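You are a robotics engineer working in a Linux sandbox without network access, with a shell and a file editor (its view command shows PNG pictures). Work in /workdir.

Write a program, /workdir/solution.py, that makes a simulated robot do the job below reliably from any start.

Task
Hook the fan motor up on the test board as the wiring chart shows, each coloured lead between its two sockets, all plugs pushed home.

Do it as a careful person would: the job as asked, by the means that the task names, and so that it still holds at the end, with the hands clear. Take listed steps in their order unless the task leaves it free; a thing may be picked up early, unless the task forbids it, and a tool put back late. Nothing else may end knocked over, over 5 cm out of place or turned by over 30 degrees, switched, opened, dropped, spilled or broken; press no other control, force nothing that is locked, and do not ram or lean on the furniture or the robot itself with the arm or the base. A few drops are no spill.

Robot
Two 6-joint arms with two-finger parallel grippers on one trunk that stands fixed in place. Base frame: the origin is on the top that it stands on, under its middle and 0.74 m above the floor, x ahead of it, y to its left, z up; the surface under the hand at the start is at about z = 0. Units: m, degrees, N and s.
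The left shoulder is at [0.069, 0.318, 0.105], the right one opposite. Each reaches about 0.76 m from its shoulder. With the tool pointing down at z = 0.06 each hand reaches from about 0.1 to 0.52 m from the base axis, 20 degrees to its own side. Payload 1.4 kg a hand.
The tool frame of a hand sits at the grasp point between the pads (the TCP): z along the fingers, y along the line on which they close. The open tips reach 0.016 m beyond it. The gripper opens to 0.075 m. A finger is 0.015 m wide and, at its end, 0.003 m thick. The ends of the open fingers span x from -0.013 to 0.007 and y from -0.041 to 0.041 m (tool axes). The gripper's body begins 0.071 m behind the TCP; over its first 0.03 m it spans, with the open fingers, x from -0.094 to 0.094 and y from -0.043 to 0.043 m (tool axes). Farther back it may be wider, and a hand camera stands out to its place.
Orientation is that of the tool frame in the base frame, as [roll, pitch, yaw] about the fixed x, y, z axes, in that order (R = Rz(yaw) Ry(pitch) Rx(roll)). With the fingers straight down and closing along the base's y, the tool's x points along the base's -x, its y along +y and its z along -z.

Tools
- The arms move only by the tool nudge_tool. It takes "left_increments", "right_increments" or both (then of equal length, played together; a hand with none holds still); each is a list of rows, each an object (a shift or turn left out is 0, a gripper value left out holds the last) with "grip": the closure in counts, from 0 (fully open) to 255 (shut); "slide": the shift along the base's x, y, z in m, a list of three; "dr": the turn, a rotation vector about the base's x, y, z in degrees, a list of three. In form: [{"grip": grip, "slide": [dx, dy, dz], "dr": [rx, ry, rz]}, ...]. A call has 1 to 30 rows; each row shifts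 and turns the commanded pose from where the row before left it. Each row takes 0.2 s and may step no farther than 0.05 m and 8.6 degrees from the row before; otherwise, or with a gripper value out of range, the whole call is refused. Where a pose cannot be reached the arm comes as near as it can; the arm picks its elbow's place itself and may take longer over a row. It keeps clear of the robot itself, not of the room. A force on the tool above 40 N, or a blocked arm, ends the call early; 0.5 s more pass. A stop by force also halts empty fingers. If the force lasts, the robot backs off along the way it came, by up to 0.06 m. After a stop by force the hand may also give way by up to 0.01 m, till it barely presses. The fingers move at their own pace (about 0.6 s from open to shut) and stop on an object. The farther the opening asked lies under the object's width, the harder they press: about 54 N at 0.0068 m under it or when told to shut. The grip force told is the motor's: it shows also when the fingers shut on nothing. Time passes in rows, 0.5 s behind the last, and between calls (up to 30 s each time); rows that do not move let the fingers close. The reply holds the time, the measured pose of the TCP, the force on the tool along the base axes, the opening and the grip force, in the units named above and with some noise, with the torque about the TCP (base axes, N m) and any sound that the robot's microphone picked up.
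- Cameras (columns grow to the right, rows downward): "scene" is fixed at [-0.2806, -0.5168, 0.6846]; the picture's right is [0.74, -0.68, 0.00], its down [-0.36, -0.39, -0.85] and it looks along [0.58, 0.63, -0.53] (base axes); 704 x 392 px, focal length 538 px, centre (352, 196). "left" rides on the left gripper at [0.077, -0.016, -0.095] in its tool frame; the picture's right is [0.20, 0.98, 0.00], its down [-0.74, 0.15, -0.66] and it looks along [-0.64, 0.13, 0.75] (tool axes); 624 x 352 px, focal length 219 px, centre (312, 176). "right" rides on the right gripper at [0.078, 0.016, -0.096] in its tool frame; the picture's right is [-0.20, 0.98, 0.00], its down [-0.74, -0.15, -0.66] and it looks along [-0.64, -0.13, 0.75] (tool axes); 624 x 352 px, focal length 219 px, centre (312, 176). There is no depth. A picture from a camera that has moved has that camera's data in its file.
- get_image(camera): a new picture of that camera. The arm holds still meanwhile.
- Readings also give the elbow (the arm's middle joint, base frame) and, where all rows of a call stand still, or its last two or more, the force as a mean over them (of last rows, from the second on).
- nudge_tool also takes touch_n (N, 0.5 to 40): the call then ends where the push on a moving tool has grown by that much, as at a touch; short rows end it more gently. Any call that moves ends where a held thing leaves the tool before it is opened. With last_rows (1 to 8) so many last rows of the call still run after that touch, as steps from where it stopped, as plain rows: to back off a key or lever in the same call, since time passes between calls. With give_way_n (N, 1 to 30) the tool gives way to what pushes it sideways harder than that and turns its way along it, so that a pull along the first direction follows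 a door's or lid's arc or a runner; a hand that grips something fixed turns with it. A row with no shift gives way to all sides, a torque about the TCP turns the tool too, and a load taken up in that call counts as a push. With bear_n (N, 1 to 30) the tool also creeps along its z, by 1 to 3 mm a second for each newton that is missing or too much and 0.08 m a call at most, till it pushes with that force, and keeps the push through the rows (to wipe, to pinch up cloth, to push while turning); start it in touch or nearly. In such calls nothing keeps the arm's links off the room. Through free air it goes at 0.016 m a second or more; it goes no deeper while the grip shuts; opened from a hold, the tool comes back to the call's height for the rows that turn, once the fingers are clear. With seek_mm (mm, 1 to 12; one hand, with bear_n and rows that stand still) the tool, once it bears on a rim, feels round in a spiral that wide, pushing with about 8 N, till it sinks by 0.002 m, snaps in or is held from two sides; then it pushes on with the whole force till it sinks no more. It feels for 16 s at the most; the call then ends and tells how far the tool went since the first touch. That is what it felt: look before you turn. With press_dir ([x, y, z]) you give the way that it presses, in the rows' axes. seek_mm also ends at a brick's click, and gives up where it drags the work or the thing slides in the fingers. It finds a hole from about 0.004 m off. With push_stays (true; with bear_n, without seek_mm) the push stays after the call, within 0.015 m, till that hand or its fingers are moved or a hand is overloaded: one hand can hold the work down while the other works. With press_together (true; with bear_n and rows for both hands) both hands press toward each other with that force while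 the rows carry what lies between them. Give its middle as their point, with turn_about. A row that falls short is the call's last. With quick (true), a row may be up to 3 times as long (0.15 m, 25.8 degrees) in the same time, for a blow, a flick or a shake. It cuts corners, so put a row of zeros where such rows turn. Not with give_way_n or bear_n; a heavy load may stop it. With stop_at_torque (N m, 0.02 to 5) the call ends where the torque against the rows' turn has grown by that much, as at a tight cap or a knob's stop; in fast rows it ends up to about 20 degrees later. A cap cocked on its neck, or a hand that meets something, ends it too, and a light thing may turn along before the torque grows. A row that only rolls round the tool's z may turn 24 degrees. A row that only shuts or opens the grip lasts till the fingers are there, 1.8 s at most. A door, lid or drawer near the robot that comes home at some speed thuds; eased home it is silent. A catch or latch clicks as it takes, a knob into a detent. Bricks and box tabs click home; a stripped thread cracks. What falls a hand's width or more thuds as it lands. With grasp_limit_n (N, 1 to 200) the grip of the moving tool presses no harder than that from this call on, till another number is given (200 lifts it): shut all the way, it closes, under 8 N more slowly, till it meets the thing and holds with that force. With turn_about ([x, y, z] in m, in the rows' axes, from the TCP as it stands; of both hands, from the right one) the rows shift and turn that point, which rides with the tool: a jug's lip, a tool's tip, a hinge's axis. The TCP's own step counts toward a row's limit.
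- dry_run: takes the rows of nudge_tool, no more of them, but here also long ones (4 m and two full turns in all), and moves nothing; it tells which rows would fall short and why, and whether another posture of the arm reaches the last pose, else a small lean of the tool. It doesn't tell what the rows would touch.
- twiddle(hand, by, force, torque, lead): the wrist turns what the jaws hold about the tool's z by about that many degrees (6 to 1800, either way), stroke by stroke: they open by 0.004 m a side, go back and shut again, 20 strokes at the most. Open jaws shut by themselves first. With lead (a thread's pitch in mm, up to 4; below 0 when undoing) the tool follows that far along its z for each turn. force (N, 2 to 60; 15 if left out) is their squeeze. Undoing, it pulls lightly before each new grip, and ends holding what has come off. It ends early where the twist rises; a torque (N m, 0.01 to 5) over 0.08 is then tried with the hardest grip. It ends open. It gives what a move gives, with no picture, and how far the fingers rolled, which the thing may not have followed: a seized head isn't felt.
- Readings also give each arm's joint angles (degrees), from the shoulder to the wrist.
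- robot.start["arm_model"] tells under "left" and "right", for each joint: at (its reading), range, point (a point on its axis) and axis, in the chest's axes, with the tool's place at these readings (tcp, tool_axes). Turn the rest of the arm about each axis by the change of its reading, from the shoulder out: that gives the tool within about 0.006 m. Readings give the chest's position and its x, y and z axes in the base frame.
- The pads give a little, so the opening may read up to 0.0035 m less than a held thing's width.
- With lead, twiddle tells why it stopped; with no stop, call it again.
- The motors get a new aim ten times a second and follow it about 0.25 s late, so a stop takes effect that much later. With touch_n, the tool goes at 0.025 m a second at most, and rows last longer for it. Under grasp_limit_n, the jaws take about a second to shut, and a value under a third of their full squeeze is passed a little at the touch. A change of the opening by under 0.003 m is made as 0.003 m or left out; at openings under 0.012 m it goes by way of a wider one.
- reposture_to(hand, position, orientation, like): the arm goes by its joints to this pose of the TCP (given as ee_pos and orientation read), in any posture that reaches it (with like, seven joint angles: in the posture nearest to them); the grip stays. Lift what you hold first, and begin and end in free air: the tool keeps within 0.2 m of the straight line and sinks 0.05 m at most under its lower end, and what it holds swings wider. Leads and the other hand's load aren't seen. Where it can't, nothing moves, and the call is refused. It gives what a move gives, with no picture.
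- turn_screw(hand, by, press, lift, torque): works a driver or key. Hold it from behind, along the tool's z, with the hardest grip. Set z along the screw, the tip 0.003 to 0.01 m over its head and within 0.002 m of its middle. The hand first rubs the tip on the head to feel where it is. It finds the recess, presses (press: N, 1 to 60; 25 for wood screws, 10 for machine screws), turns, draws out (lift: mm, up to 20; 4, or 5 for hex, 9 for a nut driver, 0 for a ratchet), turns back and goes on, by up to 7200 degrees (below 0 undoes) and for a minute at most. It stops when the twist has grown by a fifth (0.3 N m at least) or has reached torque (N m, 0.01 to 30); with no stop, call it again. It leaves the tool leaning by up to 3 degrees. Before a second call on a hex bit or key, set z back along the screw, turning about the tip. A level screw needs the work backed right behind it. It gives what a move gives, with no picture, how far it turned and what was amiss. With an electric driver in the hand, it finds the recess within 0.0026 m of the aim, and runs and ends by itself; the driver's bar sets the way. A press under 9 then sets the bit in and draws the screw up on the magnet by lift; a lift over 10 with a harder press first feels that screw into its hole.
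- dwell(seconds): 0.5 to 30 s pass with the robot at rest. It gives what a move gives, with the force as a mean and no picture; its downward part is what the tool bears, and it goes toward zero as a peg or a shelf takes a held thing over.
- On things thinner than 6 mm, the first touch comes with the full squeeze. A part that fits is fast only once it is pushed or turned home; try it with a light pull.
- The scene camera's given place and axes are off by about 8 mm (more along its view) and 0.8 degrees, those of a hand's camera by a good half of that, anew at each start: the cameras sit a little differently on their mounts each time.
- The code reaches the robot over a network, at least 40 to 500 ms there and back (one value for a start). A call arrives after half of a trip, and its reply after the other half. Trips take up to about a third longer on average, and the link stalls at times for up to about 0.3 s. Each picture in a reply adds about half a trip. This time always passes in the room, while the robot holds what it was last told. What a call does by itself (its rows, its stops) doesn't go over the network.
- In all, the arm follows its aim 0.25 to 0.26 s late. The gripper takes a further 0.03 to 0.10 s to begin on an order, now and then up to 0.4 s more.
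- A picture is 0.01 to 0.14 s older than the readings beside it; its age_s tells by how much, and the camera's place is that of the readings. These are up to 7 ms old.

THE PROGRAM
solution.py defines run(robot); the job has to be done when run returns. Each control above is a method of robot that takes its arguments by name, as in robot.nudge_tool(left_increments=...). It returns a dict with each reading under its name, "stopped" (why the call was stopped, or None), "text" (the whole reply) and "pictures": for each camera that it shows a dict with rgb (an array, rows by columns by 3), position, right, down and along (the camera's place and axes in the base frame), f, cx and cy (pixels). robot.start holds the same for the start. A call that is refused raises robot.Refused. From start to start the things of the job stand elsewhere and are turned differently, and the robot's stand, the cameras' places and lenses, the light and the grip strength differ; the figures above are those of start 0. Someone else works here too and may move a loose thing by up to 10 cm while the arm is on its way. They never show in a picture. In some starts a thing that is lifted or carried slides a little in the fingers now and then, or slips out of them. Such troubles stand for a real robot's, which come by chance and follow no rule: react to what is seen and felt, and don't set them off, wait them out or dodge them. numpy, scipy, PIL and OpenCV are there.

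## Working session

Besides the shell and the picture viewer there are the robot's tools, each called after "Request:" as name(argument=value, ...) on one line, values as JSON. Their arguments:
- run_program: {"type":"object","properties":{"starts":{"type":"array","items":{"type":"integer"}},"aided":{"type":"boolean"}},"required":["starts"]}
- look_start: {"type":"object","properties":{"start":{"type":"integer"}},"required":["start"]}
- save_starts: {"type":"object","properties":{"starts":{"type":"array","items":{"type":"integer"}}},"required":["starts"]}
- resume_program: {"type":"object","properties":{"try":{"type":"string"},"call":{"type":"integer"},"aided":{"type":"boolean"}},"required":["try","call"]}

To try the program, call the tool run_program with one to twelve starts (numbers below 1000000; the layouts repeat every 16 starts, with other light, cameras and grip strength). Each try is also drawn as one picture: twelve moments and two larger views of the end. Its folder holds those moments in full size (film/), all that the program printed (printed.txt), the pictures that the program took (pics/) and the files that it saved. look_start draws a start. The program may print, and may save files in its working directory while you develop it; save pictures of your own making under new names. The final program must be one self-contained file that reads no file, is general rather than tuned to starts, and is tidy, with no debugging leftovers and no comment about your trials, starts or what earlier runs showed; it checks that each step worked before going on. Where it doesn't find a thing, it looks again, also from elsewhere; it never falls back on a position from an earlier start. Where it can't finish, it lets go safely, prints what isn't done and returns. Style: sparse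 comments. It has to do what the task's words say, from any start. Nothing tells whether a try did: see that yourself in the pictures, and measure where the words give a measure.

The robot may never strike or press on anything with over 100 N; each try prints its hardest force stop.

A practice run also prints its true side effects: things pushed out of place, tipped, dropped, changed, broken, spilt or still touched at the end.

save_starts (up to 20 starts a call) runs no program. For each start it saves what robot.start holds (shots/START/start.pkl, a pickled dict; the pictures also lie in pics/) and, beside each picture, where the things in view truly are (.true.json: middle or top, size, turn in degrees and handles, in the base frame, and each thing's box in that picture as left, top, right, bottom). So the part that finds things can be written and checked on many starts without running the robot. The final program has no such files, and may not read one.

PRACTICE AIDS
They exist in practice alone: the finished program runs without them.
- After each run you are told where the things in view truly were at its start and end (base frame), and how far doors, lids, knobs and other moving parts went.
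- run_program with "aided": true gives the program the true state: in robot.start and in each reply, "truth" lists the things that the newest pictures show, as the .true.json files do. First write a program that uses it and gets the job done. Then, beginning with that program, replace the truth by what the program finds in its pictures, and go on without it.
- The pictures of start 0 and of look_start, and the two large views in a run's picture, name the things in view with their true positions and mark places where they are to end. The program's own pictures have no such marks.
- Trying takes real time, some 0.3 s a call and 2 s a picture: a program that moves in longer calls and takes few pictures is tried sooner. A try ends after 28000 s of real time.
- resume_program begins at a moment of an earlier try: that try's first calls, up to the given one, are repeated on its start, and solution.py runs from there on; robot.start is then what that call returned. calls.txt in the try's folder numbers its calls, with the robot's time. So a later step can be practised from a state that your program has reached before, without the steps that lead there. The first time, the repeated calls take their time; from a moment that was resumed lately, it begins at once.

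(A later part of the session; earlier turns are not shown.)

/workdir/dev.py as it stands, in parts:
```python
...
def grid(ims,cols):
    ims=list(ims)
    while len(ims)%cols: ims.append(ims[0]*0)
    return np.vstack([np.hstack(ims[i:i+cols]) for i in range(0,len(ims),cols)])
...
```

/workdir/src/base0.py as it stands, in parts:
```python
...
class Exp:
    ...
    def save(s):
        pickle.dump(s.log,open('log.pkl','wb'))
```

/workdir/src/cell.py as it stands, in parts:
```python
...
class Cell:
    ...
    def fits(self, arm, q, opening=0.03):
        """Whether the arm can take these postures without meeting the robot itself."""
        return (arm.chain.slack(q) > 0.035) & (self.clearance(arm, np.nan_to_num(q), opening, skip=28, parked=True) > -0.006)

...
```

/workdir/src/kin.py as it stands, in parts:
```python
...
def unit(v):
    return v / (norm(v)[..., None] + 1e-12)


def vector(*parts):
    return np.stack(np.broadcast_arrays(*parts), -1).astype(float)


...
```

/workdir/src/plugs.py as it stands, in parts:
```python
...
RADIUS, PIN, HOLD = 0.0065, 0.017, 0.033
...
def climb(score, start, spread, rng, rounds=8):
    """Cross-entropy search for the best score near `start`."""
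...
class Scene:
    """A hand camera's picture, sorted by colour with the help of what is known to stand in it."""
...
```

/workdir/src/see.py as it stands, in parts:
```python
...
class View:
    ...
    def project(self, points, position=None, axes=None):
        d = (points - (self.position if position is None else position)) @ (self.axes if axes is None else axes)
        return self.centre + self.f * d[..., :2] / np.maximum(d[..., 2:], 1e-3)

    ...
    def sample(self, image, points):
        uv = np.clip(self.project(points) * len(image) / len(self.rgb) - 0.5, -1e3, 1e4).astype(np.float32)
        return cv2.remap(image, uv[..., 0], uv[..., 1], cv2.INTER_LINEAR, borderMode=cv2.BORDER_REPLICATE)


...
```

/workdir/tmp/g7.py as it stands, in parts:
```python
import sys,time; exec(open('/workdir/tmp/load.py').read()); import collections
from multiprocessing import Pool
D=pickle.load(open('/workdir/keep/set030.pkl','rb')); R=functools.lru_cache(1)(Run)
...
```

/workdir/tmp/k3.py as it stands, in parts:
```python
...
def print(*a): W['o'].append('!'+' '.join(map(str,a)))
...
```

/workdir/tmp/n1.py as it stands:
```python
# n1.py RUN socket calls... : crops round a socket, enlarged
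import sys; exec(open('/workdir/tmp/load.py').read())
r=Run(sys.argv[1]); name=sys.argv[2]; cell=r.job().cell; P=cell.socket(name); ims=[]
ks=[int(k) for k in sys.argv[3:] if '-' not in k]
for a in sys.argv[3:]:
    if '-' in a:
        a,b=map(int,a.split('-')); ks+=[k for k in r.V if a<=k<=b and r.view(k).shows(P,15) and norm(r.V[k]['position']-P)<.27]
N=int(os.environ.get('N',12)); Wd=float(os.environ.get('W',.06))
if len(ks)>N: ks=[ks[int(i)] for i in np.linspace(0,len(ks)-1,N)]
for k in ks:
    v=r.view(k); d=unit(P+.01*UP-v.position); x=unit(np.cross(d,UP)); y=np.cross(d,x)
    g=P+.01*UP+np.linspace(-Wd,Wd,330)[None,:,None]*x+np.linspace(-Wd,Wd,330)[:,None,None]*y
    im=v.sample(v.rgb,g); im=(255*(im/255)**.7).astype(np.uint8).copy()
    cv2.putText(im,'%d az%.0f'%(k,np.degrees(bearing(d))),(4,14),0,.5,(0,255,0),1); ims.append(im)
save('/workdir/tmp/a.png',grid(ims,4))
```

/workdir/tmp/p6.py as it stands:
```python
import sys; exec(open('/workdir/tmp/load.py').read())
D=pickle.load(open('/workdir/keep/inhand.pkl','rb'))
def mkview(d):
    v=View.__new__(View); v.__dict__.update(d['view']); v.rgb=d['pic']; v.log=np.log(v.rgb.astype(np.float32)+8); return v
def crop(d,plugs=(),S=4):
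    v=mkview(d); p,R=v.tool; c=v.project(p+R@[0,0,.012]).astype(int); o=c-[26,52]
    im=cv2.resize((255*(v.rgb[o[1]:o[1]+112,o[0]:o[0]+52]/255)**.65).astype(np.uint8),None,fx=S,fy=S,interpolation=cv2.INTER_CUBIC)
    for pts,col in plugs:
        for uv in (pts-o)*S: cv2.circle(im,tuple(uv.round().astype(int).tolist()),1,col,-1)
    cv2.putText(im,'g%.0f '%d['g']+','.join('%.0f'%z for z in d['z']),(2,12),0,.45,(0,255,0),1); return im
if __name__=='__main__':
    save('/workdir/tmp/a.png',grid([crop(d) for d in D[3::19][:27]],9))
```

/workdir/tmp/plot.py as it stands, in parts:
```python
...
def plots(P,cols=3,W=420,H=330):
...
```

View /workdir/tmp/a.png

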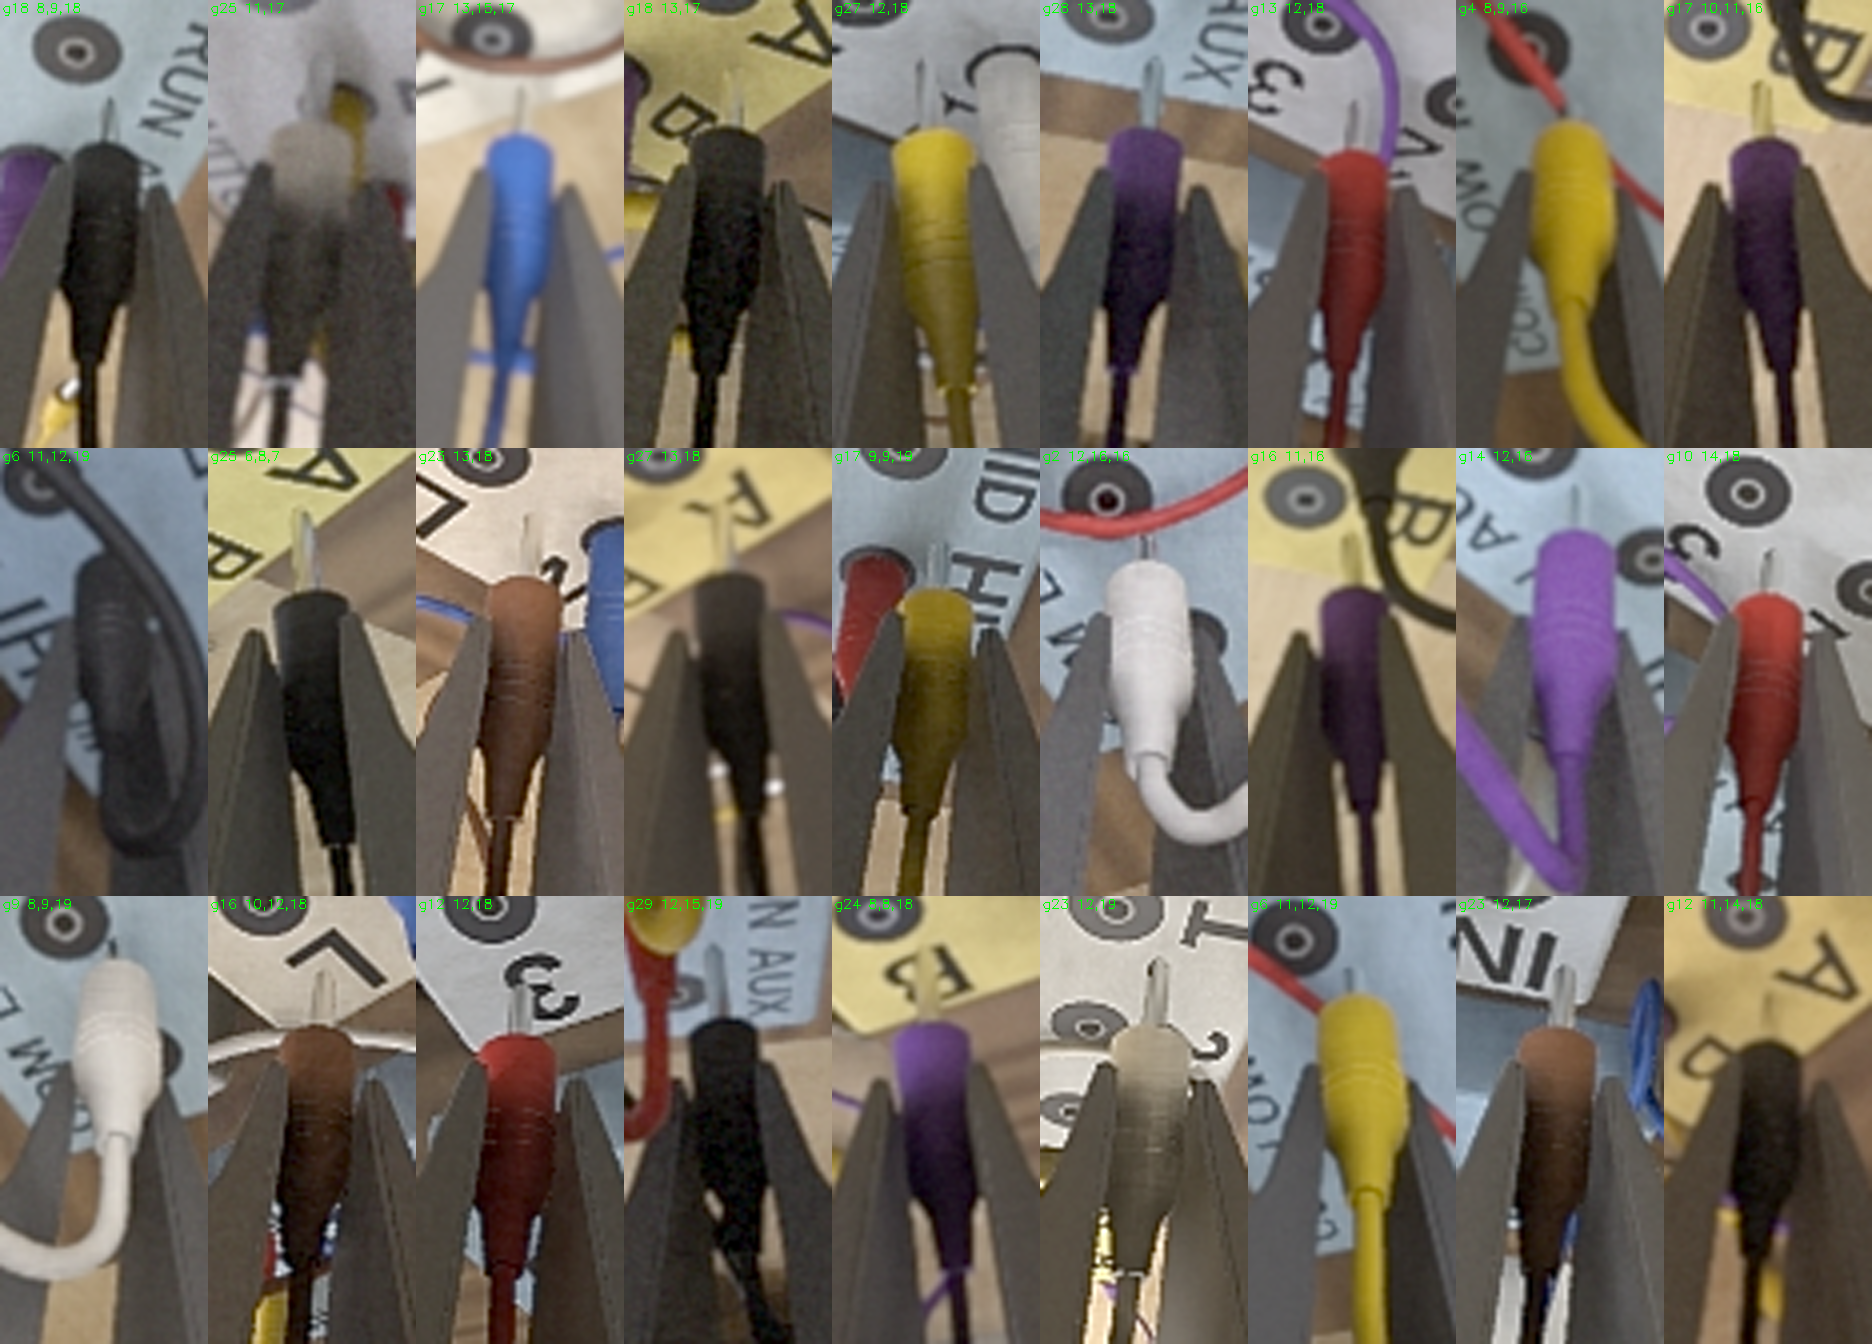

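```bash
cd /workdir; cat > tmp/p7.py <<'E'
import sys; _n=__name__; __name__='x'; exec(open('/workdir/tmp/p6.py').read()); __name__=_n
def edges(v):
    sc=Scene.__new__(Scene); sc.view=v; return sc.edges
PROFILE=[0.017,0.0425,0.0482,0.0565],[0.0063,0.0063,0.0037,0.0026]
def contour(tip,axis,eye):
    ray=unit(tip-.035*axis-eye); side=unit(np.cross(axis,ray)); far=np.cross(side,axis)
    cot=(ray*axis).sum(-1)/(ray*far).sum(-1)
    P=[];T=[];W=[]
    def add(s,r,c,sg,slope,w):
        c=np.broadcast_to(c,cot.shape)[:,None]; rad=c*far+sg*np.sqrt(1-c*c)*side
        P.append(tip-s*axis+r*rad); T.append(np.cross(axis,rad) if slope is None else -axis+slope*rad); W.append(w)
    for sg in(-1,1):
        for c in(-.99,-.93,-.8,-.6): add(.0175,.0061,c,sg,None,1.)
        for s in(.02,.023): add(s,.0063,0,sg,0,.5)
        for s in(.043,.044,.045,.046,.047,.050,.052,.054,.056):
            sl=-.456 if s<.0482 else -.133
            add(s,np.interp(s,*PROFILE),np.clip(-sl*cot,-.95,.95),sg,sl,1. if s<.0482 else .6)
        for s in(.0595,.061): add(s,.0018,0,sg,0,.5)
        for s in(.002,.005,.008): add(s,.0019,0,sg,0,.3)
        add(.0008,.0015,-.9,sg,None,.7)
    return np.stack(P,1),np.stack(T,1),np.array(W)
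def shape(d,x):
    g=np.radians(d['g']); pt=d['gT']/1000-HOLD*np.array([np.sin(g),0,np.cos(g)])
    ax=vector(np.sin(g+x[:,3]),x[:,4],np.cos(g+x[:,3])); return pt+x[:,:3]+HOLD*ax,ax
def fit(d,K=.012):
    v=mkview(d); E=edges(v); p,R=v.tool; rng=np.random.default_rng(0)
    def score(x,raw=False):
        tip,ax=shape(d,x); P,T,W=contour(p+tip@R.T,ax@R.T,v.position)
        a,b=np.moveaxis(unit(v.project(P+.0005*T)-v.project(P)),-1,0)
        e=v.sample(E,P); al=(e*vector(b*b,-2*a*b,a*a)).sum(-1); s=np.average(np.sqrt(np.maximum(al-1.5*(e[...,0]+e[...,2]-al),0)),1,W)
        if raw: return s,v.project(P)
        return s-K*(((x/[.004,.0007,.0015,.2,.02])**2).sum(1)+2*np.log1p(((tip[:,0]-d['gT'][0]/1000)/.003)**2))
    x,s=max((climb(score,[0,0,0,a,0],[.002,.0005,.001,.1,.01],rng,10) for a in(-.25,0,.25)),key=lambda r:r[1])
    tip,ax=shape(d,x[None]); raw,uv=score(x[None],True)
    return dict(v=d['g']+np.degrees(x[3]),vT=1000*tip[0],s=raw[0],uv=uv[0],x=x)
if __name__=='__main__':
    from multiprocessing import Pool
    with Pool(2) as pool: F=pool.map(fit,D)
    pickle.dump(F,open('/workdir/tmp/fits.pkl','wb'))
    ims=[]
    for d,f in list(zip(D,F))[3::19][:27]:
        im=crop(d,[(f['uv'],(0,255,0))]); cv2.putText(im,'v%.0f s%.2f'%(f['v'],f['s']),(2,28),0,.45,(255,0,0),1); ims.append(im)
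    save('/workdir/tmp/a.png',grid(ims,9))
E
sed -i 's/^    from multiprocessing import Pool$//; s/^    with Pool(2) as pool: F=pool.map(fit,D)/    F=[fit(d) for d in D]/' tmp/p7.py; time OMP_NUM_THREADS=1 python3 tmp/p7.py
```

```text
real	1m5.806s
user	1m0.172s
sys	0m5.448s
```

View /workdir/tmp/a.png

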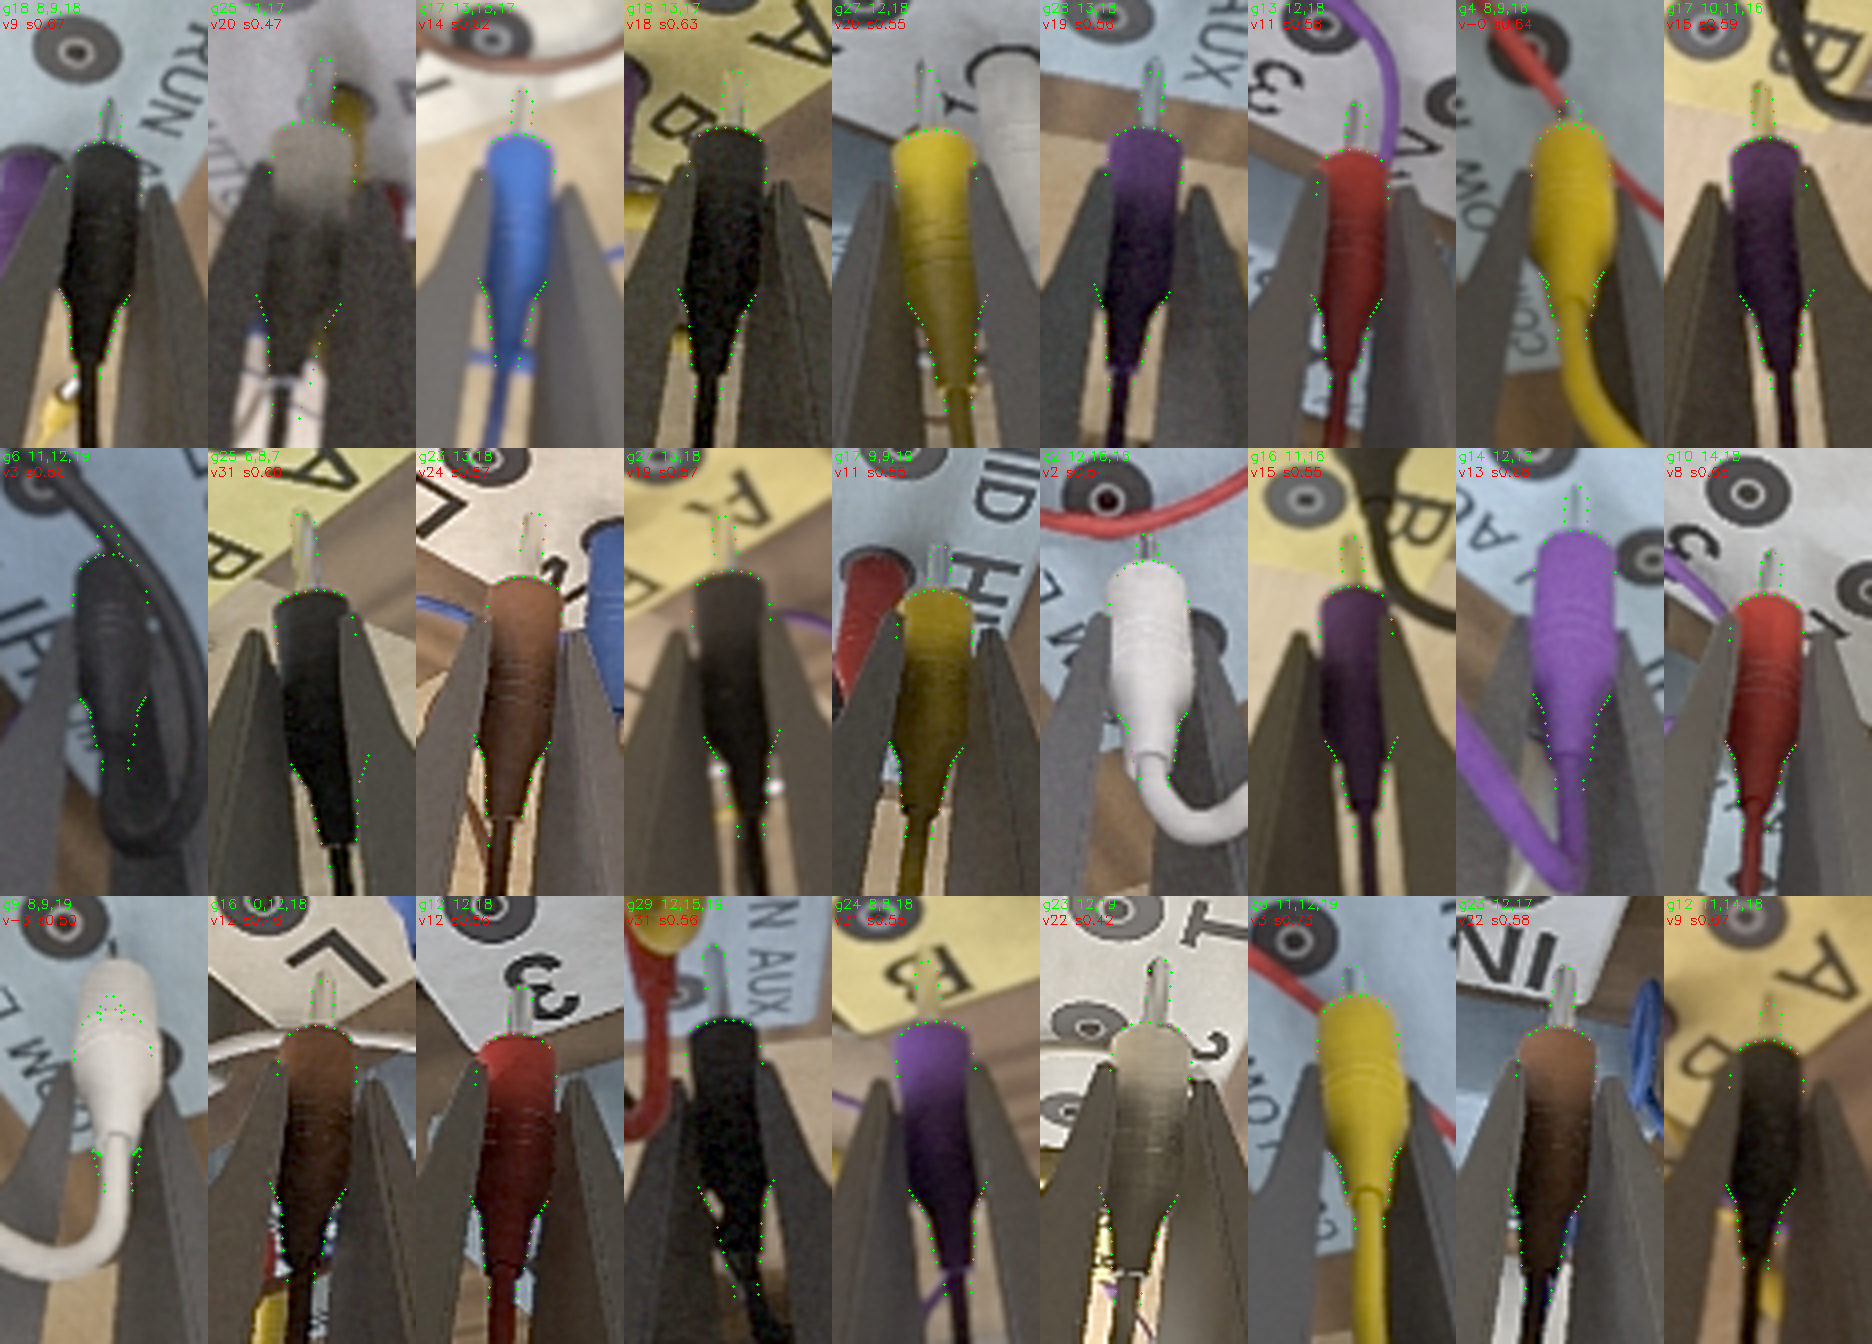

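```bash
cd /workdir && cat > tmp/p8.py <<'E'
import pickle,numpy as np; exec(open('/workdir/tmp/plot.py').read())
D=pickle.load(open('/workdir/keep/inhand.pkl','rb')); F=pickle.load(open('/workdir/tmp/fits.pkl','rb'))
X=[dict(d,**f) for d,f in zip(D,F)]
c=lambda d:'k' if not d['ok'] else 'g' if d['snap'] and len(d['z'])<=2 else 'b' if d['snap'] else 'r'
ok=[d for d in X if d['ok'] and len(d['z'])>1]
plots({'v-g vs depth2':[(d['v']-d['g'],d['z'][1],c(d),d['outlet']<0) for d in ok]+[(d['v']-d['g'],3,'k',d['outlet']<0) for d in X if not d['ok']],
 'g vs v':[(d['g'],d['v'],c(d),d['outlet']<0) for d in X],
 'vx-gx vs Tx-gx':[(d['vT'][0]-d['gT'][0],d['T'][0]-d['gT'][0],c(d),d['outlet']<0) for d in ok],
 'vz-gz vs Tz-gz':[(d['vT'][2]-d['gT'][2],d['T'][2]-d['gT'][2],c(d),d['outlet']<0) for d in ok],
 'vy vs Ty':[(d['vT'][1],d['T'][1],c(d),d['outlet']<0) for d in ok],
 's vs v-g':[(d['s'],d['v']-d['g'],c(d),d['outlet']<0) for d in X]},W=600,H=450)
for k in('gT','vT'):
    e=np.array([d['T']-d[k] for d in ok]); print(k,np.median(e,0).round(2),(1.48*np.median(abs(e-np.median(e,0)),0)).round(2),e.std(0).round(2))
E
python3 tmp/p8.py
```

```text
gT [ 0.08 -0.03  1.45] [1.02 0.53 1.86] [1.36 0.61 2.2 ]
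vT [0.23 0.03 0.11] [1.36 0.63 1.27] [1.74 0.65 1.74]
```

View /workdir/tmp/a.png

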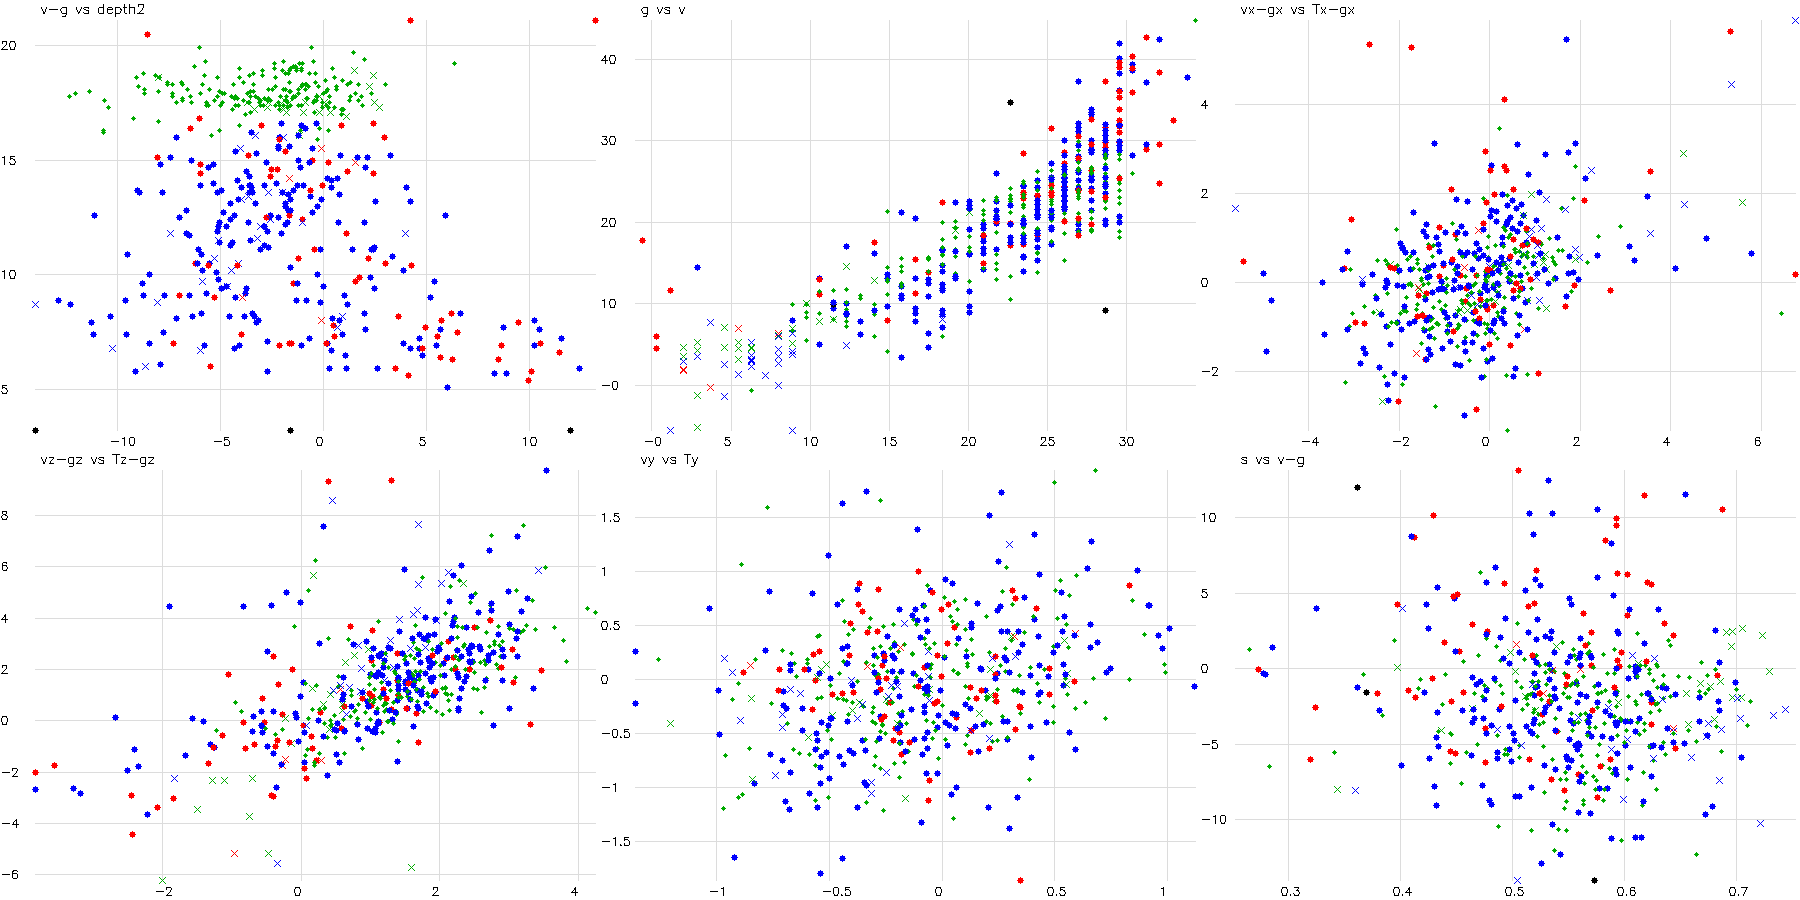

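```bash
cd /workdir; grep -E "unblock" runs/033_start*/say.txt | grep -vE "travel|let_go|sight|straddle" | sed -E 's/runs.033_start//; s/.say.txt//; s/ +/ /g; s/ r\[[^]]*\]//; s/ e\[[^]]*\]//' | cut -c1-120 | grep -v " n1 "; N=16 W=.07 python3 tmp/n1.py 033_206 MID 200-460
```

```text
192:#476 1206.9 l unblock n0 p[108 80 64] F[-0.4 -0.8 9.5] op 0.0 
192:#477 1212.1 l unblock n20 p[114 78 68] F[-2.1 0. 0. ] op 0.0 
192:#486 1224.8 l unblock n0 p[105 78 64] F[0.2 0.1 7.1] op 0.0 
192:#487 1230.8 l unblock n24 p[116 77 70] F[-0.8 0.3 -0.4] op 0.0 
192:#496 1248.7 l unblock n0 p[115 83 62] F[ 3. -0.5 6.6] op 0.0313 
192:#497 1251.7 l unblock n9 p[116 83 67] F[-1.2 -1.1 -1.5] op 0.0004 
199:#172 464.8 r unblock n0 p[116 80 61] F[2.7 1.8 4.8] op 0.0 
199:#173 467.8 r unblock n9 p[119 81 69] F[ 0.6 -0.3 0.4] op 0.0 
199:#182 481.0 r unblock n0 p[118 78 61] F[-1. -1.9 2. ] op 0.0 
199:#183 484.1 r unblock n9 p[120 80 70] F[-4.9 -3.4 -1.2] op 0.0 
199:#192 499.1 r unblock n0 p[113 78 61] F[3.4 2.1 7.6] op 0.0 
199:#193 502.1 r unblock n9 p[113 78 65] F[-0.8 -0.5 -2.2] op 0.0 
199:#377 998.8 r unblock n0 p[118 76 61] F[2.1 0.5 3.9] op 0.0 
199:#378 1001.7 r unblock n8 p[119 76 66] F[-0.7 -0.4 -1.8] op 0.0 
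199:#387 1014.9 r unblock n0 p[119 79 61] F[-1.4 -1.1 3.3] op 0.0 
199:#388 1018.0 r unblock n9 p[122 81 72] F[-3.6 -1.6 -0.4] op 0.0 
199:#397 1034.1 r unblock n0 p[115 82 61] F[1.6 3. 5.5] op 0.0 
199:#398 1037.2 r unblock n9 p[117 85 70] F[ 0. 0. -1.2] op 0.0 
206:#338 869.0 r unblock n0 p[121 7 61] F[ 0.1 -1.4 4.1] op 0.0162 
206:#339 872.2 r unblock n10 p[128 8 66] F[ 1.4 0.4 -3.2] op 0.0023 
206:#340 874.8 r unblock n10 p[ 65 68 124] F[6.3 4.6 2.9] op 0.0023 
206:#626 1609.4 r unblock n0 p[128 -57 61] F[ 0.4 -1.4 6.3] op 0.0 
206:#628 1616.7 r unblock n28 p[124 -61 72] F[-5.6 -1.9 -1.1] op 0.0 
206:#639 1644.4 r unblock n0 p[116 -52 61] F[-1.9 0.2 3.7] op 0.002 
206:#640 1647.4 r unblock n9 p[117 -54 65] F[-1.6 -2. -1.4] op 0.002 
206:#641 1649.8 r unblock n9 p[ 63 -3 134] F[2.4 1.1 0.6] op 0.002 
```

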